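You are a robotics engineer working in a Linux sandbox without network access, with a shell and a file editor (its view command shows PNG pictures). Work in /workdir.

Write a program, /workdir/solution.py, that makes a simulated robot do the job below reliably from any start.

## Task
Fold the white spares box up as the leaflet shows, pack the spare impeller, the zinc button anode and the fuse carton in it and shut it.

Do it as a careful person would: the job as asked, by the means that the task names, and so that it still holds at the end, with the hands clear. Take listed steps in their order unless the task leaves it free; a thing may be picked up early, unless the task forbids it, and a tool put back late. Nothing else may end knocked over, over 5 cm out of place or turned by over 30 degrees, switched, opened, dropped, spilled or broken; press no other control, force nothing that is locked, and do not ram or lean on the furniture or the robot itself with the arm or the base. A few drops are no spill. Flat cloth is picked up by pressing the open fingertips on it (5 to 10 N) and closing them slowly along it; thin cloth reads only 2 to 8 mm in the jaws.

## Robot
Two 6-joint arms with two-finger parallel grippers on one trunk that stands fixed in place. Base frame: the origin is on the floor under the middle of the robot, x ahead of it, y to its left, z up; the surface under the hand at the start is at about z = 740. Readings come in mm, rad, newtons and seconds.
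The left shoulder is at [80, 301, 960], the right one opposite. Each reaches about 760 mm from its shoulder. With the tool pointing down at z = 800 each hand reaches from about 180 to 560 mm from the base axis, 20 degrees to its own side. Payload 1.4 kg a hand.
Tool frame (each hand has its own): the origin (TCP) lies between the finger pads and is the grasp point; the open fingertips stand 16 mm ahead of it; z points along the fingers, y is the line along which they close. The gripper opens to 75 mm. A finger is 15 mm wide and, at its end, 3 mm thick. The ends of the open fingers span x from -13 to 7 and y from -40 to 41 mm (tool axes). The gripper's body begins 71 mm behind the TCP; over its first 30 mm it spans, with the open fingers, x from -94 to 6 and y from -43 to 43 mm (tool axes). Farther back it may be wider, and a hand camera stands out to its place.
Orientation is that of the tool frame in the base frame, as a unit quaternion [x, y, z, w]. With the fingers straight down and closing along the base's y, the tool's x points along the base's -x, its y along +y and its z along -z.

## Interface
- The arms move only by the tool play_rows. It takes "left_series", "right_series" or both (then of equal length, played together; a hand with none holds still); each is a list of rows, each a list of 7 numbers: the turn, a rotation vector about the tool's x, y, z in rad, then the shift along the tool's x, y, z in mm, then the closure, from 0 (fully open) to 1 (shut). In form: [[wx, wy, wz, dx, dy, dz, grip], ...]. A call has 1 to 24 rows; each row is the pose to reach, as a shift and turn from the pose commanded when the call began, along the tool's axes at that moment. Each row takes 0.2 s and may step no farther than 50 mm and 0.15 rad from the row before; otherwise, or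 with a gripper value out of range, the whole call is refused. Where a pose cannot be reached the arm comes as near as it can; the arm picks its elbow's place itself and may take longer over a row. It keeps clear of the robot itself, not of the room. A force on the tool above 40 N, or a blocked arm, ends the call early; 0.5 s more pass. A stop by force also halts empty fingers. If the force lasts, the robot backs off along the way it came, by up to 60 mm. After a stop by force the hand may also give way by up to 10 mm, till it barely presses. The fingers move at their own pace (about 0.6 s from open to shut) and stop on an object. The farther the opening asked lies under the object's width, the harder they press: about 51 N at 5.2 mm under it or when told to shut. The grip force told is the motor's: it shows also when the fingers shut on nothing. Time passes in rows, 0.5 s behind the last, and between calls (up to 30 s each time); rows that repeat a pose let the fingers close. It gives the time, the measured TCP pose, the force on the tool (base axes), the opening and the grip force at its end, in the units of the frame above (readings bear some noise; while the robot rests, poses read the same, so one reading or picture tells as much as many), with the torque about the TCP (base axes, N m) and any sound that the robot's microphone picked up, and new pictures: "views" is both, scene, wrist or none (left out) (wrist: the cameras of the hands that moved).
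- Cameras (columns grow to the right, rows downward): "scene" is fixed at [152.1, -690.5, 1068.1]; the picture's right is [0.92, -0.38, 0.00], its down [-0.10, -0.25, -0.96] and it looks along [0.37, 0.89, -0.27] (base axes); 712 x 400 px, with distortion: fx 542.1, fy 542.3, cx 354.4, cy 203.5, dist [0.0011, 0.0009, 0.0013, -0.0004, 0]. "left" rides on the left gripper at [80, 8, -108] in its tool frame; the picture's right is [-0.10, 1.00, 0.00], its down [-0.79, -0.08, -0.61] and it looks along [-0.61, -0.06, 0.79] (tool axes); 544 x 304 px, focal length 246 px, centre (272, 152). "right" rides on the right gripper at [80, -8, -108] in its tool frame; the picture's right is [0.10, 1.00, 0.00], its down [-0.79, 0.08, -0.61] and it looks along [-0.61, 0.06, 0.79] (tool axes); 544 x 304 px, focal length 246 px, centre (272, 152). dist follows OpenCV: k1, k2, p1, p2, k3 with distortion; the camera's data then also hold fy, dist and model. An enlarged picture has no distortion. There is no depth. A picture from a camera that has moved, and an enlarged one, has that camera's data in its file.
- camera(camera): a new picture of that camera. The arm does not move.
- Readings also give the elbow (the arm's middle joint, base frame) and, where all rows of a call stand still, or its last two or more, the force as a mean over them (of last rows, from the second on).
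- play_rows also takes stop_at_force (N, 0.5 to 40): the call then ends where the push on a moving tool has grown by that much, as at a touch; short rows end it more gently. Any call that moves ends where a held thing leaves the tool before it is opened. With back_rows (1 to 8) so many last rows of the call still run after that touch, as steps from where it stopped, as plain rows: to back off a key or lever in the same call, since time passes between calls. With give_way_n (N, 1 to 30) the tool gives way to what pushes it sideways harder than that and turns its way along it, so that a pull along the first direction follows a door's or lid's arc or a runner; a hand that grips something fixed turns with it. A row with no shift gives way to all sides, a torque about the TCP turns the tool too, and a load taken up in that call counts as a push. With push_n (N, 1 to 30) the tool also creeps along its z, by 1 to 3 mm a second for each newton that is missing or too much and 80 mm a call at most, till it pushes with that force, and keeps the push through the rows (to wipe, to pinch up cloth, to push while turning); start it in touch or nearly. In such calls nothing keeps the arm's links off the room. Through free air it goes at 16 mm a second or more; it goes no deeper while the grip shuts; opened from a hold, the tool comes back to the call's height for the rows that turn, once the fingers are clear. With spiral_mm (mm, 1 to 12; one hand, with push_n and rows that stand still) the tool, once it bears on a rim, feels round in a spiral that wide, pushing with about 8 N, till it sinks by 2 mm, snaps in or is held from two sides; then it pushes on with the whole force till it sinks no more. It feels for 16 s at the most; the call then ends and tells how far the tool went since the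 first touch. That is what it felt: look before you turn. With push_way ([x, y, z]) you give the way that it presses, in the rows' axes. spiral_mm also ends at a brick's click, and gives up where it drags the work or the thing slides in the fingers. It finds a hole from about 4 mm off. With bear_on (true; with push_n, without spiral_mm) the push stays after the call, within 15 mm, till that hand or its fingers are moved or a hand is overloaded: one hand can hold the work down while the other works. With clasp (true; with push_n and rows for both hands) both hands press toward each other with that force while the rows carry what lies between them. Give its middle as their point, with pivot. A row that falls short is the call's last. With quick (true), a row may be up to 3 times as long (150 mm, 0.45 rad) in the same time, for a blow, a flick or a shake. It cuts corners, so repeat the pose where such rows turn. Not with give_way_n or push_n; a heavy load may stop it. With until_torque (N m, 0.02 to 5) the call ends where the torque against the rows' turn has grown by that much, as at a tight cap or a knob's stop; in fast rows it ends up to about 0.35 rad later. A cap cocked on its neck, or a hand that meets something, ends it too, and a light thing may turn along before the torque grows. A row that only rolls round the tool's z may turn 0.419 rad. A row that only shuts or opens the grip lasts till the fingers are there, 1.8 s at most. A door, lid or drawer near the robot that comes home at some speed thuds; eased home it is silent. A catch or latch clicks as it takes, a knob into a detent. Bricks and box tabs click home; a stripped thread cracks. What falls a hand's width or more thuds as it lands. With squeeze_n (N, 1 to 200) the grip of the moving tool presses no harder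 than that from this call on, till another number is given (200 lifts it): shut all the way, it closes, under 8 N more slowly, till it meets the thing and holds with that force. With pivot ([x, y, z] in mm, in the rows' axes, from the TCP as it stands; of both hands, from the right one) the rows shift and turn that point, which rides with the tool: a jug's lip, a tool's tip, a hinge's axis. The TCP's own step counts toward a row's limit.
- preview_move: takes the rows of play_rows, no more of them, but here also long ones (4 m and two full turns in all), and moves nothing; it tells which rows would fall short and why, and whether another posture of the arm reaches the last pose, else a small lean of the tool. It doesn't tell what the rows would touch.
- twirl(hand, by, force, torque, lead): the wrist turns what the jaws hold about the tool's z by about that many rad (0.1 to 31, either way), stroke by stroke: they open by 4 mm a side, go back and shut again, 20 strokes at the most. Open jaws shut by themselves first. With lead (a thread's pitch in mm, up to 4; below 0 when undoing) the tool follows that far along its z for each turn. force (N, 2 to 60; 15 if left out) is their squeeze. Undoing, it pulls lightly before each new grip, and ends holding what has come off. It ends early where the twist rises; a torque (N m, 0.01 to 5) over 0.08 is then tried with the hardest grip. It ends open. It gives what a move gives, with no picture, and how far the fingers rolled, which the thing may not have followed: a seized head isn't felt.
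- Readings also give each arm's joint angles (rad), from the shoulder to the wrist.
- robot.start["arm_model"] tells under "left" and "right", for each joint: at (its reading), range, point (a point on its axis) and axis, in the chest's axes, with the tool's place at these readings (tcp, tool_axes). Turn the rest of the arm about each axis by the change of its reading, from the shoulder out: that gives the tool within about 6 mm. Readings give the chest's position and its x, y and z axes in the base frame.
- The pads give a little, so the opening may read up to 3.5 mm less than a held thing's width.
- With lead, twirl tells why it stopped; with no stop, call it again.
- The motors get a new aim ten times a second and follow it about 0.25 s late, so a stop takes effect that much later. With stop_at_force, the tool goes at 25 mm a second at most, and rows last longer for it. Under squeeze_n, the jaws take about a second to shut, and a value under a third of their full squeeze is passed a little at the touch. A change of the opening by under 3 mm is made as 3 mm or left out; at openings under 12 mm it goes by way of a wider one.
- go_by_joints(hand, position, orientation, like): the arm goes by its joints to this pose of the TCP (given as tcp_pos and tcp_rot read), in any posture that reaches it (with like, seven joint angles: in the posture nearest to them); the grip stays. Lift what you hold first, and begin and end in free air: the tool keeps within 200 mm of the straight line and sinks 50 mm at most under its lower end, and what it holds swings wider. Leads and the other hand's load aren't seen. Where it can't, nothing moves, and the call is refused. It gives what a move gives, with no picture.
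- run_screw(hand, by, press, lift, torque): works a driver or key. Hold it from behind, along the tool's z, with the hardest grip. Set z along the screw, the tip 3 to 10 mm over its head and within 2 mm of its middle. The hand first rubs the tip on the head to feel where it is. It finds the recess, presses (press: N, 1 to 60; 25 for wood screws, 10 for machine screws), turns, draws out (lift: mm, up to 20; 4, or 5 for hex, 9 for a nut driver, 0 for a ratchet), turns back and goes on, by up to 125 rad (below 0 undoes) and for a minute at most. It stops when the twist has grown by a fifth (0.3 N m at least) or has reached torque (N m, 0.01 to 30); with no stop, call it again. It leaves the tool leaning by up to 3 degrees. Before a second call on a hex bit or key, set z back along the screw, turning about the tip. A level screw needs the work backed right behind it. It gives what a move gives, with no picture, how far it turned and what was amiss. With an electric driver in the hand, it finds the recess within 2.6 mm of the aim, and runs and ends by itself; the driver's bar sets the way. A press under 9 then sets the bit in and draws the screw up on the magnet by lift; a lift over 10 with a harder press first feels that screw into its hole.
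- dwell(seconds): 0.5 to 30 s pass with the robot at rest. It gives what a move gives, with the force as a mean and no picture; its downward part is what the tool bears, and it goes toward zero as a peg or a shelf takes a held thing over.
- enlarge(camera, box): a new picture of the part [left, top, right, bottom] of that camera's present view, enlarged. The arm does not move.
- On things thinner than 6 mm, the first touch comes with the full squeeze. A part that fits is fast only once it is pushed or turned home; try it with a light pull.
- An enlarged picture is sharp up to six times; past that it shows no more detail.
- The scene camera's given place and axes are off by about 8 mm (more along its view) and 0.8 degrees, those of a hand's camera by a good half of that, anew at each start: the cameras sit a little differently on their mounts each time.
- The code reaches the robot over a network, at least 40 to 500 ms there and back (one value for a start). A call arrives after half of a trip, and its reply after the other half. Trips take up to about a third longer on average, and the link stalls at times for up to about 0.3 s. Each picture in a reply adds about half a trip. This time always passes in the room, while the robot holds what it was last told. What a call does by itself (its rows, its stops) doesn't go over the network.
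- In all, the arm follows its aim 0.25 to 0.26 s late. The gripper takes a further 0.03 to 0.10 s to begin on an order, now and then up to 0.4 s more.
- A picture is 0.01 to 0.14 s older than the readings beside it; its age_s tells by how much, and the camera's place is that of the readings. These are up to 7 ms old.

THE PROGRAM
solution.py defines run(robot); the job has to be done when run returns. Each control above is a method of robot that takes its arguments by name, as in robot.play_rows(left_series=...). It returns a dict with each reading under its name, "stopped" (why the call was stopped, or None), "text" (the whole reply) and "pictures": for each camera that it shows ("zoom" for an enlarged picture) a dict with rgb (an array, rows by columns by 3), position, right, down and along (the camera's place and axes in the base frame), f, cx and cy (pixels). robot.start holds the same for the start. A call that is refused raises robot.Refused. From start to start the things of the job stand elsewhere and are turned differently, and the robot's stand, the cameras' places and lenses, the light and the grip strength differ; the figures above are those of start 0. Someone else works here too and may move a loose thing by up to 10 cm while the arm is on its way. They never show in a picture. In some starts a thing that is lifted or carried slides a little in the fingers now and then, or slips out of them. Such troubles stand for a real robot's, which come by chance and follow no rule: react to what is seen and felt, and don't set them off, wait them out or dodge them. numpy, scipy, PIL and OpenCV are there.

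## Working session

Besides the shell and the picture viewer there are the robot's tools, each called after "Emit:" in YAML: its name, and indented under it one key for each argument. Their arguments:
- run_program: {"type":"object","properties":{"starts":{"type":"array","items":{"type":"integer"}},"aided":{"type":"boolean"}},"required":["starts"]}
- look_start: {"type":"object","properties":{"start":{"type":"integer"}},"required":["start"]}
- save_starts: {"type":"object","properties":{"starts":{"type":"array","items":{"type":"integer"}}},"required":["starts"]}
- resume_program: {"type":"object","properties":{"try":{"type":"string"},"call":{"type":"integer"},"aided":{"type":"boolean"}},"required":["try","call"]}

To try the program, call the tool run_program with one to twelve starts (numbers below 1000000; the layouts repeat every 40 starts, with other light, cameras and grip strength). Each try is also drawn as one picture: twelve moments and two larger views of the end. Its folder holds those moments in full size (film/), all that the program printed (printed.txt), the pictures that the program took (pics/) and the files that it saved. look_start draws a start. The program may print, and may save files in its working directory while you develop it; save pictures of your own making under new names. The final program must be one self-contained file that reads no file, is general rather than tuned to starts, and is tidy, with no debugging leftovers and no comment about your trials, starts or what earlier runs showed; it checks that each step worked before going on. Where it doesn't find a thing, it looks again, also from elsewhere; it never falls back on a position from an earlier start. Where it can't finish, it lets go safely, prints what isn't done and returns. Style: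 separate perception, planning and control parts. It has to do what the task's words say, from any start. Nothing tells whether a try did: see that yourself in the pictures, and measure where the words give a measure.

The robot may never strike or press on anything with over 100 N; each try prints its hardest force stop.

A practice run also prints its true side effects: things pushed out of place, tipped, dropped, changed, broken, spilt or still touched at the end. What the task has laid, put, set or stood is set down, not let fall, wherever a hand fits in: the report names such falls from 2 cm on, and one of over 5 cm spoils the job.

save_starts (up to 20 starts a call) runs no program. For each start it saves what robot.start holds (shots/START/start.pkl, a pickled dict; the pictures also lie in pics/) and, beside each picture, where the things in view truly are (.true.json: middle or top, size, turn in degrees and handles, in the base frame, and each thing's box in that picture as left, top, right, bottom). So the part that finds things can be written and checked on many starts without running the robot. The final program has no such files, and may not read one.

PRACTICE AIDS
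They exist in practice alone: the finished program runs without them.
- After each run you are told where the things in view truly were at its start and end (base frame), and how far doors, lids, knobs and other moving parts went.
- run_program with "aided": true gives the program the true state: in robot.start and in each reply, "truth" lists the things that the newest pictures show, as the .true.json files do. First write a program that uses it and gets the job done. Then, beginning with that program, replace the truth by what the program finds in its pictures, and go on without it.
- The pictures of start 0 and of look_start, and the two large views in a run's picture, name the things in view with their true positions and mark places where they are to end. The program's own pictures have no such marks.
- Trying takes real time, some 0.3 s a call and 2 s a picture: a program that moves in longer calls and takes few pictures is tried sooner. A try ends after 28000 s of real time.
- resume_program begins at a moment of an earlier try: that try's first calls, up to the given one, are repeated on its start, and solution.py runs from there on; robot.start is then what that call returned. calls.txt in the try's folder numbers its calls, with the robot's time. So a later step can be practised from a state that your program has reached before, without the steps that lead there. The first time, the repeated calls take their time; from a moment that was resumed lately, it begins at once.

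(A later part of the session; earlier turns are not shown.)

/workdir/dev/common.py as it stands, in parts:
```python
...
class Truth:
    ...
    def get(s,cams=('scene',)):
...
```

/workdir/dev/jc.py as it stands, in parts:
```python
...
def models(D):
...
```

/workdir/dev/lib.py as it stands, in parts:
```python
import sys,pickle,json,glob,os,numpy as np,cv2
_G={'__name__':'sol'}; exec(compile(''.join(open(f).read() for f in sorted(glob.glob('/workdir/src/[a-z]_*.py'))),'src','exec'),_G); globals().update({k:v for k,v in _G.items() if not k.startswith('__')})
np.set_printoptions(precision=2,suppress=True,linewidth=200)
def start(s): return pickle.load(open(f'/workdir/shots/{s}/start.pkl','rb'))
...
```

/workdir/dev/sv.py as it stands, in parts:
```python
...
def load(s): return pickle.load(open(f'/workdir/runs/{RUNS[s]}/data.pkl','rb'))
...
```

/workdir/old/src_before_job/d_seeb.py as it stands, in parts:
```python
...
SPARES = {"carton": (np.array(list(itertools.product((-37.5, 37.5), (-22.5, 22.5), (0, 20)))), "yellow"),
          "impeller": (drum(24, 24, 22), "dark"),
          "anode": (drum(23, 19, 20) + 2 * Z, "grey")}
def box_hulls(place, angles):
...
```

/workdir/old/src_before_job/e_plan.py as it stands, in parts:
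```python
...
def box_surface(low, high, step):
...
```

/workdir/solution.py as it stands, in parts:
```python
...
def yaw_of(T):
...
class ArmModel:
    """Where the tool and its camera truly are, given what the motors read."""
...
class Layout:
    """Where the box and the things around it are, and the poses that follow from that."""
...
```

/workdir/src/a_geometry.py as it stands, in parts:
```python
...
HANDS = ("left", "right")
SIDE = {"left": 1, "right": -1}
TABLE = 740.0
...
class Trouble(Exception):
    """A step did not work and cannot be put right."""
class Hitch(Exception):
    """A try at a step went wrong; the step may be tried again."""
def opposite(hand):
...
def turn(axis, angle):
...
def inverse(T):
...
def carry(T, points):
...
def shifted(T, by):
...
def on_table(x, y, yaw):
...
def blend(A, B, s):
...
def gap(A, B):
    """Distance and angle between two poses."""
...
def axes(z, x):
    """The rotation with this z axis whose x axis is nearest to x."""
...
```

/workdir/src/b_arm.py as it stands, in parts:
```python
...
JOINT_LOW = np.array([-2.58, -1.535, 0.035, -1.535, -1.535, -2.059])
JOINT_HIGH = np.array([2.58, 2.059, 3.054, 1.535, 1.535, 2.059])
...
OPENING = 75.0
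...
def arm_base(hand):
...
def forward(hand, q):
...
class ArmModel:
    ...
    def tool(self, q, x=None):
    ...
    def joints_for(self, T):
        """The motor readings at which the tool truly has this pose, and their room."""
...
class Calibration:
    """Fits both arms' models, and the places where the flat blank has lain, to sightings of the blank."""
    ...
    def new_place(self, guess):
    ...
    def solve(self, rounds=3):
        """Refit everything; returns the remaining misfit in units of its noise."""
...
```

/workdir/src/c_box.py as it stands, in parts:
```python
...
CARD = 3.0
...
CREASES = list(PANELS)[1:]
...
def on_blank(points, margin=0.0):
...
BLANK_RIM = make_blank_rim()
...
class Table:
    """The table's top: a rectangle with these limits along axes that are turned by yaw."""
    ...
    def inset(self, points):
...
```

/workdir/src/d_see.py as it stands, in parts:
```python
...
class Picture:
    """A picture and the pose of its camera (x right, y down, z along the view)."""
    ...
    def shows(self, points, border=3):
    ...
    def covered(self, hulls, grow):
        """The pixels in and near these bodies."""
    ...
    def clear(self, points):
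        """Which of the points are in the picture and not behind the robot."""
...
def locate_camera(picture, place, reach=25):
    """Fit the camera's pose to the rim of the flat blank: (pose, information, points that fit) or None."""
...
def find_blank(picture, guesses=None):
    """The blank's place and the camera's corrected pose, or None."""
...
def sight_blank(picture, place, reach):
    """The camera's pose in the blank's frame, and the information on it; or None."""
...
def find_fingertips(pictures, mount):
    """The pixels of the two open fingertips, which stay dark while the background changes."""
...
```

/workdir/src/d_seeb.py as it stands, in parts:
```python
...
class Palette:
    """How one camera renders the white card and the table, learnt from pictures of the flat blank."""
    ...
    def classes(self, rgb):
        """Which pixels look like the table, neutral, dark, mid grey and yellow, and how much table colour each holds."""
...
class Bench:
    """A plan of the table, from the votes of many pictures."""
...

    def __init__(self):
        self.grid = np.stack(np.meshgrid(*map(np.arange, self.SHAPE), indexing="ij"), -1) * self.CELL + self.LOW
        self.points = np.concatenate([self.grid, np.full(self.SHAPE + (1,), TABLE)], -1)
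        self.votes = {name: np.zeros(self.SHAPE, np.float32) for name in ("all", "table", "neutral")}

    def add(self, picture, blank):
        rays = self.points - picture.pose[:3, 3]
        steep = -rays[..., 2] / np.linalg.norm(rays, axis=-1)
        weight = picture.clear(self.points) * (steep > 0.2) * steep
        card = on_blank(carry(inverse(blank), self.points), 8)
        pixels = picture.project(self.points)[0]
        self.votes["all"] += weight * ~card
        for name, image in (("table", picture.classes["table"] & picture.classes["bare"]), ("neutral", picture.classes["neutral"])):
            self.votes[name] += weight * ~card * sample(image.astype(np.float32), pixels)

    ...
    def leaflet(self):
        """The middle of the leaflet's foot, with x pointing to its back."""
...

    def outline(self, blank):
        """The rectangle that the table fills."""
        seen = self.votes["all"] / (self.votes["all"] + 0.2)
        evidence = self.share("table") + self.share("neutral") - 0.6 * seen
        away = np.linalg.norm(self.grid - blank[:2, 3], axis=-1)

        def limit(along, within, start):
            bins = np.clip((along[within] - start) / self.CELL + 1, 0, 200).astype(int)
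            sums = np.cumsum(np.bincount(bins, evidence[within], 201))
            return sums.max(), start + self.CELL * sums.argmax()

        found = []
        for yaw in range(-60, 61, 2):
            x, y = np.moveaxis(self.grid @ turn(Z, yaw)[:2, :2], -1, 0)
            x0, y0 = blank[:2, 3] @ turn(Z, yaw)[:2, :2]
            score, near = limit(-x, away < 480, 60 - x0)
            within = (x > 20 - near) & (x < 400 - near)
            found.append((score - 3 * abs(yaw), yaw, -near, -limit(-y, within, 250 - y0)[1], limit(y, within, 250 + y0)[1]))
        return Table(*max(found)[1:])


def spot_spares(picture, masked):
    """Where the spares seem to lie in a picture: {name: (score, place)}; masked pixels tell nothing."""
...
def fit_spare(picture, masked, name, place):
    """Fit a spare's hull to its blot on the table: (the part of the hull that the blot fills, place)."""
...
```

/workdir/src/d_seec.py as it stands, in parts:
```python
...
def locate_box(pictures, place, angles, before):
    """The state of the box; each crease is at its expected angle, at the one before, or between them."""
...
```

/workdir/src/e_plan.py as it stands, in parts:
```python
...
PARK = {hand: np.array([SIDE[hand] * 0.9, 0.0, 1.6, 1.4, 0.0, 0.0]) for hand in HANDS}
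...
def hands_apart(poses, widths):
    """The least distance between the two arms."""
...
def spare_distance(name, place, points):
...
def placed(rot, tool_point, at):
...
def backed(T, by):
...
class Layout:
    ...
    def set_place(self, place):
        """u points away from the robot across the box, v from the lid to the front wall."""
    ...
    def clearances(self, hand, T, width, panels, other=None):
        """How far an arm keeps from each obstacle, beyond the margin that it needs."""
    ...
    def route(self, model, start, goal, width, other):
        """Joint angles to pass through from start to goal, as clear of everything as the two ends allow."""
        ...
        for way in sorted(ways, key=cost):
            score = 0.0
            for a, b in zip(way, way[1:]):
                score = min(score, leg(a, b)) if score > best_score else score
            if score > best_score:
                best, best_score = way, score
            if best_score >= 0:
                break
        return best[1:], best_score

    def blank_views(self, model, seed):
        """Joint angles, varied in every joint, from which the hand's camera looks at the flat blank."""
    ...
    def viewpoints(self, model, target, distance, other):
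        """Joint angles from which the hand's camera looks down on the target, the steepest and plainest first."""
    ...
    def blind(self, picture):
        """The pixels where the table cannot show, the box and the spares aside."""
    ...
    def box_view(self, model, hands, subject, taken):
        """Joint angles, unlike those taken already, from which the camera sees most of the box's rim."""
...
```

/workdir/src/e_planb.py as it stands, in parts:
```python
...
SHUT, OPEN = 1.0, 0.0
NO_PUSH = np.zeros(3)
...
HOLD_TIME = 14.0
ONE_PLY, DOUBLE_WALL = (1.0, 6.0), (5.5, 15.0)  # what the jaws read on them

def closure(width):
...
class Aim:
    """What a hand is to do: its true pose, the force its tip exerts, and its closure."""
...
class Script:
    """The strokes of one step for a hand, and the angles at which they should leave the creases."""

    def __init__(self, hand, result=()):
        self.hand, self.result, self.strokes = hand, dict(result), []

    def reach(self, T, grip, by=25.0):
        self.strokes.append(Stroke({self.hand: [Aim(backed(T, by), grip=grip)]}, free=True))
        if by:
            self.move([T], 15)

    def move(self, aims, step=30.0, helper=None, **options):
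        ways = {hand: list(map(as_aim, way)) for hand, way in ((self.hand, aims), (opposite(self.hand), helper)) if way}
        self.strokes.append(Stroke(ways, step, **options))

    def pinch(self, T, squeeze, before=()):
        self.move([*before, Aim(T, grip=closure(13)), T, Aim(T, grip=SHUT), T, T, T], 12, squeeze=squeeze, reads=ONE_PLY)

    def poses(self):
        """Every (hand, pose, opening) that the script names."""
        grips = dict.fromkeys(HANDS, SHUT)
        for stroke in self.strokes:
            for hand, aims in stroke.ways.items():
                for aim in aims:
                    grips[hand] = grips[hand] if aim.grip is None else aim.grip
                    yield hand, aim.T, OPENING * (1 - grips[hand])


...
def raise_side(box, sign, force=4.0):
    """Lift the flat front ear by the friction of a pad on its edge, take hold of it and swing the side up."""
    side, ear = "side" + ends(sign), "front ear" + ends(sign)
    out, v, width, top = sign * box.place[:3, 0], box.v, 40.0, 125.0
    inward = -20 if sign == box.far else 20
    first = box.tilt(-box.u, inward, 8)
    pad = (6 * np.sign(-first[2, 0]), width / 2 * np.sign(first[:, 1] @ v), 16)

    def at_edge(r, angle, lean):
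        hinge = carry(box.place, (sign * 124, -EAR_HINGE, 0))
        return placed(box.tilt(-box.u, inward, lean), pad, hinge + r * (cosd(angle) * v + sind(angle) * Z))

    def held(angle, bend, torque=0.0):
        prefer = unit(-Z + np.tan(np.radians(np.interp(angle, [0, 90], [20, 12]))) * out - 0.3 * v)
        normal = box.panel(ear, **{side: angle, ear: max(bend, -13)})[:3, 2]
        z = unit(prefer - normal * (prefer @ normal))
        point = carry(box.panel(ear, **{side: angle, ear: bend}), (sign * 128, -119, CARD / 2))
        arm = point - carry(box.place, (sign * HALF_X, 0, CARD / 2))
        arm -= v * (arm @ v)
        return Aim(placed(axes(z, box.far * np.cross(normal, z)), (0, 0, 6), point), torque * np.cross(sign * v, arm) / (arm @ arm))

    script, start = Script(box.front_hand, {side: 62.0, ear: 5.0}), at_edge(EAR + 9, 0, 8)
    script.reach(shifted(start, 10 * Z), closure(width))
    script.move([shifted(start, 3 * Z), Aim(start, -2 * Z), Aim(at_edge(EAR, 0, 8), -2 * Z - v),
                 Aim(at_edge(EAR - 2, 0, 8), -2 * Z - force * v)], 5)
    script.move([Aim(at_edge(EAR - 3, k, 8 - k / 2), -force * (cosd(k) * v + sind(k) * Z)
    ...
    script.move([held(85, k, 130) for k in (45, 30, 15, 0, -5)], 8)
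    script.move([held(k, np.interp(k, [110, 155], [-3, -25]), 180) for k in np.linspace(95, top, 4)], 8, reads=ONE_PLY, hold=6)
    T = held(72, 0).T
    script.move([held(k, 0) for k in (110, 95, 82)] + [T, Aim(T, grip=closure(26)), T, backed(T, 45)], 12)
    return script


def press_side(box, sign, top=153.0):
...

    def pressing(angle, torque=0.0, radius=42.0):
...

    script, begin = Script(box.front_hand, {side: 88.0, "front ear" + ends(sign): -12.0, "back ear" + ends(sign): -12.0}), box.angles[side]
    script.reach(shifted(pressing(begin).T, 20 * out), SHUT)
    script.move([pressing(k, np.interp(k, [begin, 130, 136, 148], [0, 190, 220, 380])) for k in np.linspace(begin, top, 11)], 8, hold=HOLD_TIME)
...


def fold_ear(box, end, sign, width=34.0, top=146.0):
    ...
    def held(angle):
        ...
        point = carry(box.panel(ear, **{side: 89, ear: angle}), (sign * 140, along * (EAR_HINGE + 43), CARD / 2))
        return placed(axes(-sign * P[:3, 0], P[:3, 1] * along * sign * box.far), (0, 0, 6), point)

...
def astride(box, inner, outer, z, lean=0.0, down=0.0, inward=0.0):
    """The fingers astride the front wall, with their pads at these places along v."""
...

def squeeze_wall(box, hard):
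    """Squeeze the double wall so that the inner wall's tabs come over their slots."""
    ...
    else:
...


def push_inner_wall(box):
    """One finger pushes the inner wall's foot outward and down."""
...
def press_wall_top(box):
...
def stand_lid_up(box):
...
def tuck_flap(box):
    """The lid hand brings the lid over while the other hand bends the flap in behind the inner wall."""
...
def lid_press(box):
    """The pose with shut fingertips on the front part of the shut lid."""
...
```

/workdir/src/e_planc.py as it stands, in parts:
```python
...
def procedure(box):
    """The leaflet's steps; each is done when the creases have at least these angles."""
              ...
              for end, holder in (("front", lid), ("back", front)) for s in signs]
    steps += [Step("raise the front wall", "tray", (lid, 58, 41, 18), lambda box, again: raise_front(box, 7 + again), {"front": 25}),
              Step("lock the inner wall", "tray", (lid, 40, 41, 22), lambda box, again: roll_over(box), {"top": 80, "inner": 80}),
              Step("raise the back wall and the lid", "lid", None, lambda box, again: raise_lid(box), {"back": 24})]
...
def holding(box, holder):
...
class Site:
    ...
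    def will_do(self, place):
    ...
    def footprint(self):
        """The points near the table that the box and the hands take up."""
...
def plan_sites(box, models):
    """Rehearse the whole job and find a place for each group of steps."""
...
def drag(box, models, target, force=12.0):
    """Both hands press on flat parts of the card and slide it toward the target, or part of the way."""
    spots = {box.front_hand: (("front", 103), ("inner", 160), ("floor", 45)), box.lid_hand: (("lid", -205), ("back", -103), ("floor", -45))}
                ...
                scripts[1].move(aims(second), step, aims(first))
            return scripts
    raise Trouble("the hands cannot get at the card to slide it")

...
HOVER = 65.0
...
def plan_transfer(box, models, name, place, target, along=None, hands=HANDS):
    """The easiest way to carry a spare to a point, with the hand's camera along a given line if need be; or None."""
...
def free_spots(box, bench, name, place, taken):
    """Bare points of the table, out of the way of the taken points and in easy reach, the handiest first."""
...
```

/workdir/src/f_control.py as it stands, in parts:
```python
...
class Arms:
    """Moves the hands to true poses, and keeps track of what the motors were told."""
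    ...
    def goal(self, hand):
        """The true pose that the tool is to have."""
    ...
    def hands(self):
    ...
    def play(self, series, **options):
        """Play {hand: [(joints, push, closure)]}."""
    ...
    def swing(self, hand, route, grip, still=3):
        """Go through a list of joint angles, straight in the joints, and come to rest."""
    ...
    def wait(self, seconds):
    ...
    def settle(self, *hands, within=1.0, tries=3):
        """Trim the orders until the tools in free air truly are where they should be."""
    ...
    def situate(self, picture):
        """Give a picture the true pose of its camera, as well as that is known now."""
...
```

```bash
cd /workdir && grep -h pinched runs/0{20,25,39,40,41}_start35/printed.txt | cut -c1-90 | head -12; grep -h -E "^  (over|held|straight) " runs/0{25,39,40,41}_start35/printed.txt | cut -c1-90 | head; cat > src/g_job.py <<'E'


Hold = collections.namedtuple("Hold", "holder hand place")


class Worker(Layout):
    """Moves the hands among the things, and keeps its idea of them up to date."""

    def __init__(self, arms):
        super().__init__(on_table(400, 0, 0))
        self.arms, self.models = arms, arms.model
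        self.palettes, self.leads = {}, {name: [] for name in SPARES}
        self.held, self.busy, self.seen, self.packed = None, set(), False, {}

    # ----- Moving

    def travel(self, hand, q, grip=None):
        """Take a hand through free air to these joint angles."""
        arms, other = self.arms, opposite(hand)
        grip = arms.grip[hand] if grip is None else grip
        width = max(arms.width(hand), OPENING * (1 - grip))
        arms.swing(hand, self.route(self.models[hand], arms.wanted[hand], q, width, arms.hands()[other]), grip)

    def go_to(self, hand, T, grip=None):
        self.travel(hand, self.models[hand].joints_for(T)[0], grip)
        self.arms.settle(hand)

    def park(self, hand):
        if np.abs(self.arms.wanted[hand] - PARK[hand]).max() > 0.01:
            self.travel(hand, PARK[hand])

    def make_way(self, hand, poses):
        """Park the other hand if it is idle and near any of these poses."""
        other = opposite(hand)
        at, width = self.arms.hands()[other]
        if other not in self.busy and any(hands_apart({hand: T, other: at}, {hand: OPENING, other: width}) < 70 for T in poses):
            self.park(other)

    def perform(self, script):
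        arms, hand = self.arms, script.hand
        if all(h == hand for h, _, _ in script.poses()):
            self.make_way(hand, [T for _, T, _ in script.poses()][::3])
        self.seen = False
        for stroke in script.strokes:
            if stroke.free:
                self.go_to(hand, stroke.ways[hand][0].T, stroke.ways[hand][0].grip)
            elif stroke.ways:
                arms.move(stroke.ways, stroke.step, **({"squeeze_n": stroke.squeeze} if stroke.squeeze else {}))
            if stroke.reads and not stroke.reads[0] <= arms.width(hand) <= stroke.reads[1]:
                raise Hitch(f"the {hand} jaws read {arms.width(hand):.1f} mm where they should hold card")
            if stroke.hold:
                arms.wait(stroke.hold)
        self.angles.update(script.result)

    def back_off(self, hand):
        """Let go of whatever the hand has and draw it back."""
        arms = self.arms
        T = arms.at(hand)
        grip = closure(arms.width(hand) + 22) if 0.3 < arms.width(hand) < 60 else arms.grip[hand]
        away = [backed(T, 45), shifted(T, 45 * Z)]
        away = max(away, key=lambda A: min(0, self.models[hand].joints_for(A)[1], self.clearances(hand, A, OPENING, {})["beam"]))
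        try:
            arms.move({hand: [T, Aim(T, grip=grip), T, T, away]}, 10)
        except Hitch as hitch:
            print("While drawing back:", hitch)
        self.busy.discard(hand)
        if self.held and self.held.hand == hand:
            self.held = None

    def hold(self, holder):
        script = holding(self, holder)
        self.held = Hold(holder, script.hand, self.place)
        self.perform(script)
        self.busy.add(script.hand)

    def let_go(self):
        if self.held:
            holder, hand, _ = self.held
            T = self.arms.goal(hand)
            way = [T, shifted(T, 10 * Z)] if holder else [T, Aim(T, grip=closure(26)), T, T, shifted(T, 50 * Z)]
            self.arms.move({hand: way}, 10)
            self.busy.discard(hand)
            self.held = None

    # ----- Looking

    def photograph(self, camera):
        picture = self.arms.picture(camera)
        picture.classes = self.palettes[camera].classes(picture.rgb)
        for hand in HANDS:
            if len(self.load[hand]):
                picture.hidden = picture.hidden | picture.covered([carry(self.arms.at(hand), self.load[hand])], 4)
        picture.blind = self.blind(picture)
        return picture

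    def box_picture(self, hand):
        picture = self.photograph(hand)
        picture.blind = picture.blind | picture.covered([carry(at, SPARES[name].hull) for name, at in self.spares.items()], 8)
        return picture

    def look(self, hands, before=None, subject=()):
        """Bring the box's place and creases up to date; before holds the creases as they were ahead of the last step."""
        arms, pictures, taken, state = self.arms, [], {hand: [] for hand in HANDS}, None
        for k, hand in enumerate((list(hands) * 3)[:len(hands) + 2]):
            q = self.box_view(self.models[hand], arms.hands(), subject, taken[hand])
            if q is None:
                continue
            self.travel(hand, q)
            taken[hand].append(q)
            pictures.insert(0, self.box_picture(hand))
            if k + 1 >= len(hands):
                state = locate_box(pictures, self.place, self.angles, before or self.angles)
                if state.wrong < 400:
                    break
        if state is None or state.wrong > 4000:
            raise Trouble("the box is not to be made out")
        self.set_place(state.place)
        self.angles, self.seen = state.angles, True

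    def see_spares(self, picture):
        """Take in the spares that a picture shows well, and return their names."""
        masked, found = picture.blind | picture.covered(box_hulls(self.place, self.angles), 3), []
        for name in ("carton", "impeller", "anode"):
            spot = None if name in self.packed else spot_spares(picture, masked).get(name)
            if spot and spot[0] > 0.55:
                filled, place = fit_spare(picture, masked, name, spot[1])
                if filled > 0.7 and picture.shows(carry(place, SPARES[name].hull)).all():
                    self.spares[name] = place
                    found.append(name)
            if name in self.spares:
                masked = masked | picture.covered([carry(self.spares[name], SPARES[name].hull)], 2)
        return found

    def view(self, target, distance):
        """Point the camera of a free hand at the target; returns that hand, or None."""
        for hand in sorted(set(HANDS) - self.busy, key=lambda h: np.linalg.norm(target - arm_base(h))):
            other = opposite(hand)
            beside_it = self.arms.hands()[other] if other in self.busy else (forward(other, PARK[other]), OPENING)
            q = next(self.viewpoints(self.models[hand], target, distance, beside_it), None)
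            if q is not None:
                self.make_way(hand, [self.models[hand].tool(q)])
                self.travel(hand, q, OPEN)
                return hand
        return None

    def find_spare(self, name):
        """Look at a spare from close by: where it was last seen, where it seemed to be, then all over the table."""
        last = [self.spares[name][:3, 3]] if name in self.spares else []
        sweep = [np.array([x, y, TABLE]) for x in (300, 470, 640) for y in range(-600, 601, 200)]
        sweep = sorted((p for p in sweep if self.table.inset(p) > -60), key=lambda p: np.linalg.norm(p - (last + [self.place[:3, 3]])[0]))
        for target, distance in [(p, 280) for p in last + self.leads[name][:3]] + [(p, 350) for p in last + sweep]:
            hand = self.view(target, distance)
            if hand and name in self.see_spares(self.photograph(hand)):
                at = self.spares[name][:3, 3]
                if np.linalg.norm(at - target) < 60 or ((hand := self.view(at, 280)) and name in self.see_spares(self.photograph(hand))):
                    return self.spares[name]
        raise Trouble(f"the {name} is not to be found")


# =============================================================================
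# The job
# =============================================================================

class Job(Worker):
    def __init__(self, arms):
        super().__init__(arms)
        self.calibration, self.bench, self.sites, self.site = Calibration(self.models), None, {}, None

    # ----- Getting to know the place

    def first_sight(self):
        """Find the flat blank, and return the scene camera's picture."""
        arms = self.arms
        arms.play({hand: [(PARK[hand], NO_PUSH, OPEN)] * 4 for hand in HANDS})
        self.leaflet = on_table(520, 0, 0)
        scene = arms.picture("scene")
        found = find_blank(scene) or find_blank(Picture(arms.robot.start["pictures"]["scene"], "scene"))
        for y in (150, -150, 0, 300, -300):
            if not found and (hand := self.view(np.array([400.0, y, TABLE]), 380)):
                found = find_blank(arms.picture(hand))
        if not found:
            raise Trouble("the flat box is not to be found")
        self.set_place(found[0])
        self.leaflet = on_table(max(480, carry(self.place, BLANK_RIM[0])[:, 0].max() - 30), self.place[1, 3], 0)
        self.calibration.new_place(self.place)
        return scene

    def calibrate(self, hand, count):
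        """Fit the arm's model to views of the flat blank, and return the pictures."""
        calibration, pictures, sighted = self.calibration, [], 0
        self.park(opposite(hand))
        for q in itertools.islice(self.blank_views(self.models[hand], len(calibration.guesses)), 2 * count + 4):
            self.travel(hand, q, OPEN)
            picture, known = self.arms.picture(hand), len(calibration.sightings[hand]) > 2
            sighting = (known and sight_blank(picture, self.place, 14)) or sight_blank(picture, self.place, 40)
            if not sighting:
                continue
            seen_at = picture.pose @ inverse(sighting[0])
            if known and np.linalg.norm((seen_at - self.place)[:2, 3]) > 15:
                calibration.new_place(seen_at)
                pictures = []
            calibration.add(hand, picture.joints, *sighting)
            pictures, sighted = pictures + [picture], sighted + 1
            if sighted == count:
                calibration.fingertips[hand] = find_fingertips(pictures, self.models[hand].mount) or calibration.fingertips.get(hand)
            calibration.solve(2)
            self.set_place(calibration.place())
            if sighted == count:
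                return pictures
        raise Trouble(f"the {hand} camera cannot make out the flat box")

    def survey(self):
        """Calibrate the arms, and find the table, the leaflet and the spares."""
        arms, pictures = self.arms, {"scene": [self.first_sight()]}
        for hand in HANDS:
            pictures[hand] = self.calibrate(hand, 6)
            for picture in pictures[hand]:
                arms.situate(picture)
            self.palettes[hand] = Palette(pictures[hand], self.place)
            for x, y in ((350, 450), (580, 380), (560, 60), (300, 120)):
                q = next(self.viewpoints(self.models[hand], np.array([x, y * SIDE[hand], TABLE]), 340, arms.hands()[opposite(hand)]), None)
                if q is not None:
                    self.travel(hand, q)
                    pictures[hand].append(arms.picture(hand))
        fit = locate_camera(pictures["scene"][0], self.place, 14)
        if fit:
            arms.scene_pose = pictures["scene"][0].pose = fit[0]
            self.palettes["scene"] = Palette(pictures["scene"], self.place)
        pictures = [picture for camera in self.palettes for picture in pictures[camera]]
        self.bench = Bench(self.place)
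        for picture in pictures:
            arms.situate(picture)
            picture.classes = self.palettes[picture.camera].classes(picture.rgb)
            self.bench.add(picture)
        self.table, leaflet = self.bench.outline(), self.bench.leaflet()
        self.leaflet = self.leaflet if leaflet is None else leaflet
        spots = [spot_spares(p, self.blind(p) | p.covered(box_hulls(self.place, self.angles), 3)) for p in pictures]
        for name in SPARES:
            for _, place in sorted((spot[name] for spot in spots if name in spot), key=lambda spot: -spot[0]):
                if all(np.linalg.norm(place[:3, 3] - lead) > 60 for lead in self.leads[name]):
                    self.leads[name].append(place[:3, 3])
        for name in ("carton", "impeller", "anode"):
            self.find_spare(name)
        self.sites = plan_sites(self, self.models)

    def clear_the_way(self):
        """Set aside the spares that lie where the card will slide or the hands will work."""
        path = [carry(blend(self.place, self.sites["tray"].place, s), BLANK_RIM[0][::2]) for s in np.linspace(0, 1.05, 12)]
        taken = np.vstack(path + [site.footprint() for site in self.sites.values()])
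        for _ in range(8):
            blocking = [name for name, at in self.spares.items()
                        if spare_distance(name, at, taken * (1, 1, 0) + TABLE * Z).min() < min(22, spare_distance(name, at, path[0]).min() - 3)]
            if not blocking:
                return
            self.set_aside(blocking[0], taken)
        raise Trouble("the spares cannot be set aside")

    def lay_out(self):
        """Slide the flat blank to where both hands can work on it, and calibrate the arms there."""
        self.clear_the_way()
        self.look([self.front_hand])
        self.bring("tray")
        self.calibration.new_place(self.place)
        for hand in (self.front_hand, self.lid_hand):
            self.calibrate(hand, 7)

    # ----- Folding

    def bring(self, name):
        """Move the box to the place for a group of steps."""
        site, arms, hand = self.sites[name], self.arms, self.front_hand
        for _ in range(8):
            if site.will_do(self.place):
                self.site = name, self.place
                return
            try:
                if name == "tray":
                    self.let_go()
                    for script in drag(self, self.models, site.place):
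                        self.perform(script)
                    self.set_place(script.place)
                else:
                    if not self.held or self.held.holder:
                        self.let_go()
                        self.hold(None)
                    self.park(self.lid_hand)
                    T = site.place @ inverse(self.place) @ arms.goal(hand)
                    arms.move({hand: [arms.goal(hand), T, T, Aim(T, -8 * Z)]}, 10)
                    self.set_place(site.place)
                    self.held = Hold(None, hand, self.place)
            except Hitch as hitch:
                self.recover(hitch)
            self.look([self.lid_hand if self.held else hand])
        raise Trouble("the box cannot be brought within reach")

    def recover(self, hitch):
        """Get both hands off the box after a hitch."""
        print("Trying again, as", hitch)
        for hand in sorted(HANDS, key=lambda h: bool(self.held) and h == self.held.hand):
            if self.arms.at(hand)[2, 3] < TABLE + 220:
                self.back_off(hand)
        self.held, self.busy, self.seen = None, set(), False

    def get_ready(self, site, holder, subject=()):
        """Have the box in its place, held, and seen as it is now."""
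        worker = opposite(holding(self, holder).hand)
        for _ in range(5):
            if self.site[0] != site or np.dot(gap(self.place, self.site[1]), (1, 4)) > 35:
                self.bring(site)
            try:
                if not self.held or self.held.holder != holder:
                    self.let_go()
                    self.hold(holder)
            except Hitch as hitch:
                self.recover(hitch)
            if not self.seen:
                self.look([worker], subject=subject)
            if self.held and gap(self.place, self.held.place)[0] < 12:
                return
            self.let_go()
        raise Trouble("the box cannot be held")

    def fold(self, step):
        for again in range(4):
            self.get_ready(step.site, step.holder, step.least)
            before, script = dict(self.angles), step.plan(self, again)
            try:
                self.perform(script)
                if "inner" in step.least:
                    self.seat_tabs()
            except Hitch as hitch:
                self.recover(hitch)
                self.angles.update(script.result)
            self.look([script.hand], before, step.least)
            if all(self.angles[name] >= least for name, least in step.least.items()):
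                return
        raise Trouble("the card does not stay folded")

    def seat_tabs(self):
        """With the fingers astride the double wall, work at it until both tabs have clicked home."""
        arms, hand = self.arms, self.front_hand
        for again in range(3):
            self.perform(squeeze_wall(self, True))
            for _ in range(3):
                if arms.clicks < 2:
                    self.perform(squeeze_wall(self, False))
            if arms.clicks < 2:
                self.perform(push_inner_wall(self))
            arms.move({hand: [shifted(arms.goal(hand), 65 * Z)]}, 12)
            self.look([hand])
            self.perform(press_wall_top(self))
            if arms.clicks >= 2:
                return
            self.perform(straddle_wall(self))
        raise Trouble("the inner wall's tabs do not click home")

    # ----- Packing

    def grasp(self, name, plan):
        """Pick a spare up as planned by plan(place); returns the transfer, or None if there is no way."""
        arms, spare, transfer = self.arms, SPARES[name], None
        place = self.find_spare(name)
        for _ in range(5):
            del self.spares[name]
            before, transfer = transfer, plan(place)
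            self.spares[name] = place
            if transfer is None:
                return None
            hand, T = transfer.hand, transfer.take
            if before and before.hand == hand and np.max(gap(before.take, T)) < 15:
                break
            self.make_way(hand, [T, transfer.put, shifted(transfer.put, 150 * Z)])
            self.go_to(hand, shifted(T, HOVER * Z), OPEN)
            if name not in self.see_spares(self.photograph(hand)):
                self.find_spare(name)
                transfer = None
            place = self.spares[name]
        else:
            raise Hitch(f"the {name} does not show clearly")
        arms.move({hand: [shifted(T, HOVER * Z), shifted(T, 25 * Z)]}, 15)
        arms.move({hand: [T, T]}, 8)
        arms.move({hand: [Aim(T, grip=SHUT)] * 5}, squeeze_n=spare.squeeze)
        del self.spares[name]
        self.load[hand] = carry(inverse(T) @ place, box_surface(spare.hull.min(0), spare.hull.max(0), 20))
        self.check_grip(hand, name)
        arms.move({hand: [shifted(T, 35 * Z)]}, 10)
        self.check_grip(hand, name)
        return transfer

    def check_grip(self, hand, name):
        if abs(self.arms.width(hand) - SPARES[name].width) > 7:
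            self.spares[name] = on_table(*self.arms.at(hand)[:2, 3], 0)
            self.load[hand] = np.zeros((0, 3))
            raise Hitch(f"the jaws read {self.arms.width(hand):.1f} mm where they should hold the {name}")

    def set_down(self, name, hand, T):
        arms = self.arms
        arms.move({hand: [shifted(T, 15 * Z), shifted(T, 3 * Z), Aim(T, -2 * Z), Aim(T, -2 * Z)]}, 10)
        self.check_grip(hand, name)
        arms.move({hand: [Aim(T, grip=closure(arms.width(hand) + 10)), T, T, shifted(T, (HOVER + 10) * Z)]}, 12)
        self.load[hand] = np.zeros((0, 3))

    def set_aside(self, name, taken):
        """Carry a spare to a free spot of the table that is easy to reach."""
        def plan(place):
            spots = free_spots(self, self.bench, name, place, taken)
            ways = (plan_transfer(self, self.models, name, place, spot) for spot in [*spots[:4], *spots[4::1 + len(spots) // 12]])
            return next(filter(None, ways), None)

        try:
            transfer = self.grasp(name, plan)
            if transfer is None:
                raise Trouble(f"the {name} is out of reach")
            self.go_to(transfer.hand, shifted(transfer.put, 35 * Z))
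            self.set_down(name, transfer.hand, transfer.put)
            self.spares[name] = transfer.place
        except Hitch as hitch:
            self.recover(hitch)

    def pack(self, name):
        (u, v), arms = SPARES[name].slot, self.arms
        for _ in range(6):
            self.bring("shut")
            self.let_go()
            along = self.u if name == "carton" else self.v
            try:
                transfer = self.grasp(name, lambda place: plan_transfer(self, self.models, name, place, self.spot(u, v, CARD), along))
                if transfer is None:
                    self.set_aside(name, self.sites["shut"].footprint())
                    continue
                hand, T = transfer.hand, transfer.put
                self.go_to(hand, shifted(T, HOVER * Z))
                self.check_grip(hand, name)
                self.set_down(name, hand, T)
            except Hitch as hitch:
                self.recover(hitch)
                continue
            self.packed[name] = transfer.place
            self.look([hand])
            return
        raise Trouble(f"the {name} cannot be put in")

    # ----- Shutting

    def press_lid_home(self):
        arms, hand, T, force = self.arms, self.front_hand, lid_press(self), 3.0
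        arms.move({hand: [shifted(T, 50 * Z + 10 * self.v), shifted(T, 20 * Z), Aim(T, -force * Z), Aim(T, -force * Z)]}, 6)
        while (high := arms.at(hand)[2, 3] - T[2, 3]) > 0.5 and force < 12:
            force += min(0.7 * high + 0.5, 3)
            arms.move({hand: [Aim(T, -force * Z)] * 3})
        arms.move({self.lid_hand: [shifted(arms.goal(self.lid_hand), 30 * Z - 30 * self.v)]}, 10)
        arms.wait(HOLD_TIME)
        arms.move({hand: [T, shifted(T, 50 * Z)]}, 6)

    def shut(self):
        for _ in range(3):
            self.get_ready("shut", None, ("back", "lid", "flap"))
            try:
                self.perform(stand_lid_up(self))
                self.busy.add(self.lid_hand)
                self.let_go()
                self.perform(tuck_flap(self))
                self.press_lid_home()
                self.busy.clear()
            except Hitch as hitch:
                self.recover(hitch)
            self.arms.wait(HOLD_TIME)
            self.angles.update(back=89.0, lid=90.0, flap=90.0)
            self.look(HANDS, {**self.angles, "back": 50.0, "lid": 45.0, "flap": 72.0}, ("lid", "flap"))
            if min(self.angles["back"], self.angles["lid"]) > 85 and self.angles["flap"] > 80:
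                return
        raise Trouble("the lid does not stay shut")

    def stages(self):
        """What there is to do, in order: (description, action)."""
        yield "look over the table", self.survey
        yield "lay the flat box within reach", self.lay_out
        for step in procedure(self):
            yield step.what, lambda step=step: self.fold(step)
        for name in SPARES:
            yield f"pack the {name}", lambda name=name: self.pack(name)
        yield "shut the box", self.shut

    def withdraw(self):
        """Leave the hands empty and clear of everything."""
        for hand in HANDS:
            if self.arms.at(hand)[2, 3] < TABLE + 120:
                self.back_off(hand)
        for hand in HANDS:
            self.park(hand)


def run(robot):
    job = Job(Arms(robot))
    stages = job.stages()
    for what, action in stages:
        try:
            action()
        except (Trouble, Hitch, robot.Refused) as trouble:
            print(f"Stopped, as {trouble}. Not done:", "; ".join(dict.fromkeys([what] + [later for later, _ in stages])))
            break
    job.withdraw()
E
python3 - <<'E'
def sub(f,a,b,n=1):
    s=open(f).read(); assert a in s,(f,a); open(f,'w').write(s.replace(a,b,n))
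f='/workdir/src/e_planb.py'
sub(f,'''def squeeze_wall(''','''def straddle_wall(box):
    script = Script(box.front_hand)
    script.reach(astride(box, 40, 86, 10).T, closure(46), 65)
    return script


def squeeze_wall(''')
sub(f,'''    """The strokes of one step for a hand, and the angles at which they should leave the creases."""

    def __init__(self, hand, result=()):
        self.hand, self.result, self.strokes = hand, dict(result), []''','''    """The strokes of one step for a hand, and the angles at which they should leave the creases."""

    def __init__(self, hand, result=()):
        self.hand, self.result, self.strokes = hand, dict(result), []''')
f='/workdir/src/e_planc.py'
sub(f,'(lid, 40, 41, 22), lambda box, again: roll_over','(lid, 58, 41, 22), lambda box, again: roll_over')
sub(f,'(lid, 58, 41, 18), lambda box, again: raise_front','(lid, 58, 41, 22), lambda box, again: raise_front')
sub(f,'            return scripts\n','            return scripts, blend(box.place, target, 0.87 * part)\n')
sub(f,'"""Both hands press on flat parts of the card and slide it toward the target, or part of the way."""','"""Scripts in which both hands press on flat card and slide it toward the target, and where it should get to."""')
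f='/workdir/src/g_job.py'
sub(f,'''                    for script in drag(self, self.models, site.place):
                        self.perform(script)
                    self.set_place(script.place)''','''                    scripts, reached = drag(self, self.models, site.place)
                    for script in scripts:
                        self.perform(script)
                    self.set_place(reached)''')
f='/workdir/src/e_plan.py'
sub(f,'        return best[1:], best_score','        self.tight = best_score\n        return best[1:]')
f='/workdir/src/d_seeb.py'
sub(f,'''    def __init__(self):
        self.grid''','''    def __init__(self, blank):
        self.blank = blank
        self.grid''')
sub(f,'def add(self, picture, blank):','def add(self, picture):'); sub(f,'on_blank(carry(inverse(blank), self.points), 8)','on_blank(carry(inverse(self.blank), self.points), 8)')
sub(f,'def outline(self, blank):','def outline(self):'); sub(f,'self.grid - blank[:2, 3]','self.grid - self.blank[:2, 3]'); sub(f,'x0, y0 = blank[:2, 3]','x0, y0 = self.blank[:2, 3]')
E
```

```text
  pinched l [130.5  92.4  32.5] e[-0.7  1.  -0.4] F[ 0.4 -0.5 -1.2] w2.4 [354 40 -178.9 t0
  pinched l [-132.9   90.9   31.9] e[-1.4 -0.5 -1.1] F[-0.   0.7 -0.5] w2.4 [354 40 -179.0
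  pinched l [ 78.2 111.6  32.6] e[-0.4  2.  -0.5] F[-0.2  0.  -0.2] w2.4 [361 39 178.5 t0]
  pinched l [-79.9 107.9  34.3] e[ 0.4 -1.7  0.5] F[ 0.   0.1 -0.1] w2.4 [361 39 178.5 t0]
  pinched r [  82.2 -108.3   33.8] e[3.4 1.4 0.6] F[-0.1 -0.1 -0.4] w2.4 [361 39 178.5 t1]
  pinched r [ -79.6 -110.5   31.9] e[ 1.  -0.8 -2. ] F[-0.6 -0.5  1.7] w2.4 [360 39 178.3 
  pinched l [130.8  91.8  32.4] e[-0.4  0.4 -0.5] F[ 0.5 -0.4 -1.2] w2.4 [354 41 -178.8 t0
  pinched l [-132.8   91.6   31.7] e[-1.3  0.1 -1.3] F[-0.1  0.4 -0.6] w2.4 [354 40 -179.1
  pinched l [ 78.  110.7  31.7] e[-0.1  1.  -1.1] F[-0.3  0.1  0. ] w2.4 [357 40 179.5 t0]
  pinched l [-78.1 108.3  33.3] e[ 0.6 -1.4  0.4] F[-0.   0.1  0.5] w2.4 [357 40 179.5 t0]
  pinched r [  80.  -108.5   32.3] e[ 2.   1.2 -0.5] F[-0.1  0.1  0.2] w2.4 [357 40 179.5 
  pinched r [ -76.3 -110.2   31.9] e[ 2.6 -0.5 -1.1] F[-0.6  0.   0.6] w2.4 [357 40 179.4 
  straight l [ 96.1 129.7  27.7] e[-5.9 13.4  4.8] F[-2.8 -2.2 -3.5] w2.7 [354 40 -178.9 t
  over l [ 79.8 122.5  21.8] e[-3.2 13.5 -5.7] F[-4.4 -3.4 -4.9] w5.4 [354 40 -178.8 t0] b
  straight l [-95.  116.7  23.3] e[7.3 0.5 0.5] F[2.5 1.4 4.7] w2.7 [356 40 179.8 t1] fE+=
  over l [-76.6 113.6  18.8] e[ 6.5  4.6 -8.9] F[ 7.  -0.6  0.2] w4.3 [357 40 179.6 t0] bE
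  over l [73.2 41.6 33.3] e[ 1.1  0.5 -0. ] F[0.1 0.2 0.6] w2.4 [357 40 179.5 t0] fE-=140
  over l [-72.4  41.2  34.2] e[0.3 0.  0.7] F[ 0.2  0.1 -0.8] w2.4 [357 40 179.5 t0] fE+=1
  over r [ 75.4 -41.5  32. ] e[ 3.3 -0.4 -1.2] F[-0.2  0.2  0.7] w2.4 [357 40 179.5 t0] bE
  over r [-70.5 -39.1  32.3] e[ 2.4  2.1 -1.4] F[-0.1 -0.4  0.3] w2.4 [357 40 179.4 t0] bE
  held r [ -61.2 -160.9  124.6] e[ 2.1  1.7 -3.1] F[ 0.6 -0.4  3.2] w2.2 [395 110 179.9 t0
  held r [  62.5 -170.6  121.1] e[ 0.9 -2.  -2. ] F[0.2 1.8 0.2] w2.2 [364 109 165.2 t0] b
```

```bash
cd /workdir && df -h . | tail -1 && python3 - <<'E'
def sub(f,a,b,n=1):
    s=open(f).read(); assert a in s,(f,a); open(f,'w').write(s.replace(a,b,n))
sub('src/e_planb.py','(1.0, 6.0), (5.5, 15.0)','(1.0, 9.0), (5.5, 15.0)')
f='src/g_job.py'
sub(f,'None, set(), False, {}','None, set(), False, set()')
sub(f,'            self.packed[name] = transfer.place\n','            self.spares[name] = transfer.place\n            self.packed.add(name)\n')
E
cat > b.sh <<'E'
#!/bin/bash
# ./b.sh            -> clean solution ; ./b.sh dev/x.py ... -> with dev harness
cd /workdir; cat $(LC_ALL=C ls src/[a-z]_*.py) "$@" > solution.py; python3 -m py_compile solution.py
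E
sed -i "s#sorted(glob.glob('/workdir/src/\[a-z\]_\*.py'))#sorted(glob.glob('/workdir/src/[a-z]_*.py'))#" dev/lib.py; LC_ALL=C ls src
cat > dev/sites.py <<'E'
from lib import *
import time
L=pickle.load(open('/workdir/layouts.pkl','rb'))
def mk(B,leaf,near,s=35):
    st=start(s); models={h:ArmModel(h,st) for h in HANDS}
    box=Layout(B); box.leaflet=leaf; box.table=Table(0,near,-600,600); return box,models
if __name__=='__main__':
  for B,leaf,near in ((on_table(354,55,182),on_table(640,-50,-10),170),(on_table(400,-50,10),on_table(640,50,10),170),(on_table(478,161,208),on_table(740,100,0),330),(on_table(290,12,202),on_table(520,-50,-2),140),(on_table(296,214,172),on_table(520,275,8),140)):
    box,models=mk(B,leaf,near); t=time.time(); S=plan_sites(box,models)
    print(round(time.time()-t),' | '.join(f"{k} {s.place[0,3]:.0f},{s.place[1,3]:.0f},{yaw_of(s.place):.0f} ={s.score:.0f} n{len(s.poses)}" for k,s in S.items()))
E
cd dev && python3 sites.py
```

```text
/dev/vda        252G  2.4G   79G   3% /
a_geometry.py
b_arm.py
c_box.py
d_see.py
d_seeb.py
d_seec.py
e_plan.py
e_planb.py
e_planc.py
f_control.py
g_job.py
3 tray 378,54,-178 =-3 n244 | lid 344,20,180 =14 n29 | wing+ 456,120,180 =14 n24 | wing- 456,120,168 =14 n23 | flap 456,120,-174 =14 n23 | shut 456,120,-174 =14 n28
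3 tray 384,-36,-3 =-3 n244 | lid 372,-0,-6 =14 n29 | wing- 470,-80,6 =14 n24 | wing+ 470,-80,18 =14 n23 | flap 470,-80,6 =14 n23 | shut 470,-80,6 =14 n28
5 tray 378,54,-178 =-3 n244 | lid 414,-60,177 =14 n29 | wing+ 470,80,174 =14 n24 | wing- 470,80,162 =14 n23 | flap 470,80,174 =14 n23 | shut 470,80,174 =14 n28
3 tray 374,40,-179 =-5 n244 | lid 344,20,180 =14 n29 | wing+ 426,180,180 =1 n24 | wing- 428,180,156 =14 n23 | flap 400,120,180 =14 n23 | shut 400,120,180 =14 n28
3 tray 370,20,-178 =-12 n244 | lid 372,0,180 =14 n29 | wing+ 418,164,-174 =14 n24 | wing- 400,160,174 =14 n23 | flap 400,160,-168 =14 n23 | shut 400,160,-168 =14 n28
```

```bash
cd /workdir/dev && cat > sites2.py <<'E'
from sites import *
box,models=mk(on_table(378,54,182),on_table(900,-50,-10),170)
def rate(box,script):
    w={}
    for i,(h,T,wd) in enumerate(script.poses()):
        q,room=models[h].joints_for(T); c=box.clearances(h,T,wd,{})
        lim=np.minimum(q-JOINT_LOW,JOINT_HIGH-q); k=lim.argmin()
        key=f"j{k}{'+' if q[k]>JOINT_HIGH[k]-.5 else '-'}" if lim[k]<=room+1e-9 else 'span'
        for n,v in ((key,4*(np.degrees(room)-1.5)),('beam',c['beam'])):
            if v<w.get(n,(14,))[0]: w[n]=(round(v),i)
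    return w
for P in ((378,54,182),(400,54,180),(360,54,180),(378,20,180),(378,90,180)):
    box.set_place(on_table(*P)); box.angles=dict.fromkeys(CREASES,0.0); print(P)
    for st in procedure(box)[:10]:
        a=rate(box,holding(box,st.holder)); s=st.plan(box,0); b=rate(box,s); box.angles.update(s.result)
        if a or b: print('  ',list(st.least),a or '',b)
E
python3 sites2.py
```

```text
(378, 54, 182)
   ['side-']  {'j3+': (0, 53)}
   ['side+']  {'beam': (-4, 50)}
   ['side+']  {'beam': (-3, 1)}
   ['back ear-']  {'j3+': (-8, 0), 'span': (10, 1)}
(400, 54, 180)
   ['side-']  {'j3+': (-57, 53)}
   ['back ear-']  {'span': (-36, 0), 'j3+': (-12, 27)}
(360, 54, 180)
   ['side+']  {'beam': (-11, 50)}
   ['side+']  {'beam': (-18, 1)}
(378, 20, 180)
   ['side-']  {'j3+': (-30, 53)}
   ['side+']  {'beam': (2, 52), 'j5-': (0, 42)}
   ['side+']  {'beam': (0, 1)}
(378, 90, 180)
   ['side-']  {'j3+': (-14, 53)}
   ['side+']  {'beam': (2, 52)}
   ['side+']  {'beam': (0, 1)}
   ['back ear-']  {'span': (-41, 0)}
```

```bash
cd /workdir && python3 - <<'E'
def sub(f,a,b,n=1):
    s=open(f).read(); assert a in s,(f,a); open(f,'w').write(s.replace(a,b,n))
f='src/e_planb.py'
sub(f,'box.v, 40.0, 125.0','box.v, 40.0, 140.0')
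sub(f,'{side: 62.0, ear: 5.0}','{side: 77.0, ear: 0.0}')
sub(f,'for k in np.linspace(95, top, 4)], 8, reads=ONE_PLY, hold=6)','for k in np.linspace(95, top, 5)], 8, reads=ONE_PLY, hold=HOLD_TIME)')
sub(f,'''    T = held(72, 0).T
    script.move([held(k, 0) for k in (110, 95, 82)] + [T''','''    T = held(87, 0).T
    script.move([held(k, np.interp(k, [110, 155], [0, -25])) for k in (128, 115, 100)] + [T''')
sub(f,'shifted(pressing(begin).T, 20 * out)','shifted(pressing(begin).T, 14 * out)')
sub(f,'''        return placed(axes(-sign * P[:3, 0], P[:3, 1] * along * sign * box.far), (0, 0, 6), point)''',
'''        return placed(axes(-sign * P[:3, 0], P[:3, 1] * along * sign * box.far) @ turn(Y, -10 * (sign == box.far)), (0, 0, 6), point)''')
E
cd dev && python3 sites2.py
```

```text
(378, 54, 182)
   ['side+']  {'beam': (4, 17)}
(400, 54, 180)
   ['back ear-']  {'span': (9, 19)}
(360, 54, 180)
   ['side+']  {'beam': (-6, 17)}
   ['side+']  {'beam': (0, 1)}
(378, 20, 180)
   ['side+']  {'beam': (12, 18), 'j5-': (0, 42)}
(378, 90, 180)
   ['side+']  {'beam': (12, 18)}
   ['back ear-']  {'span': (-4, 19)}
```

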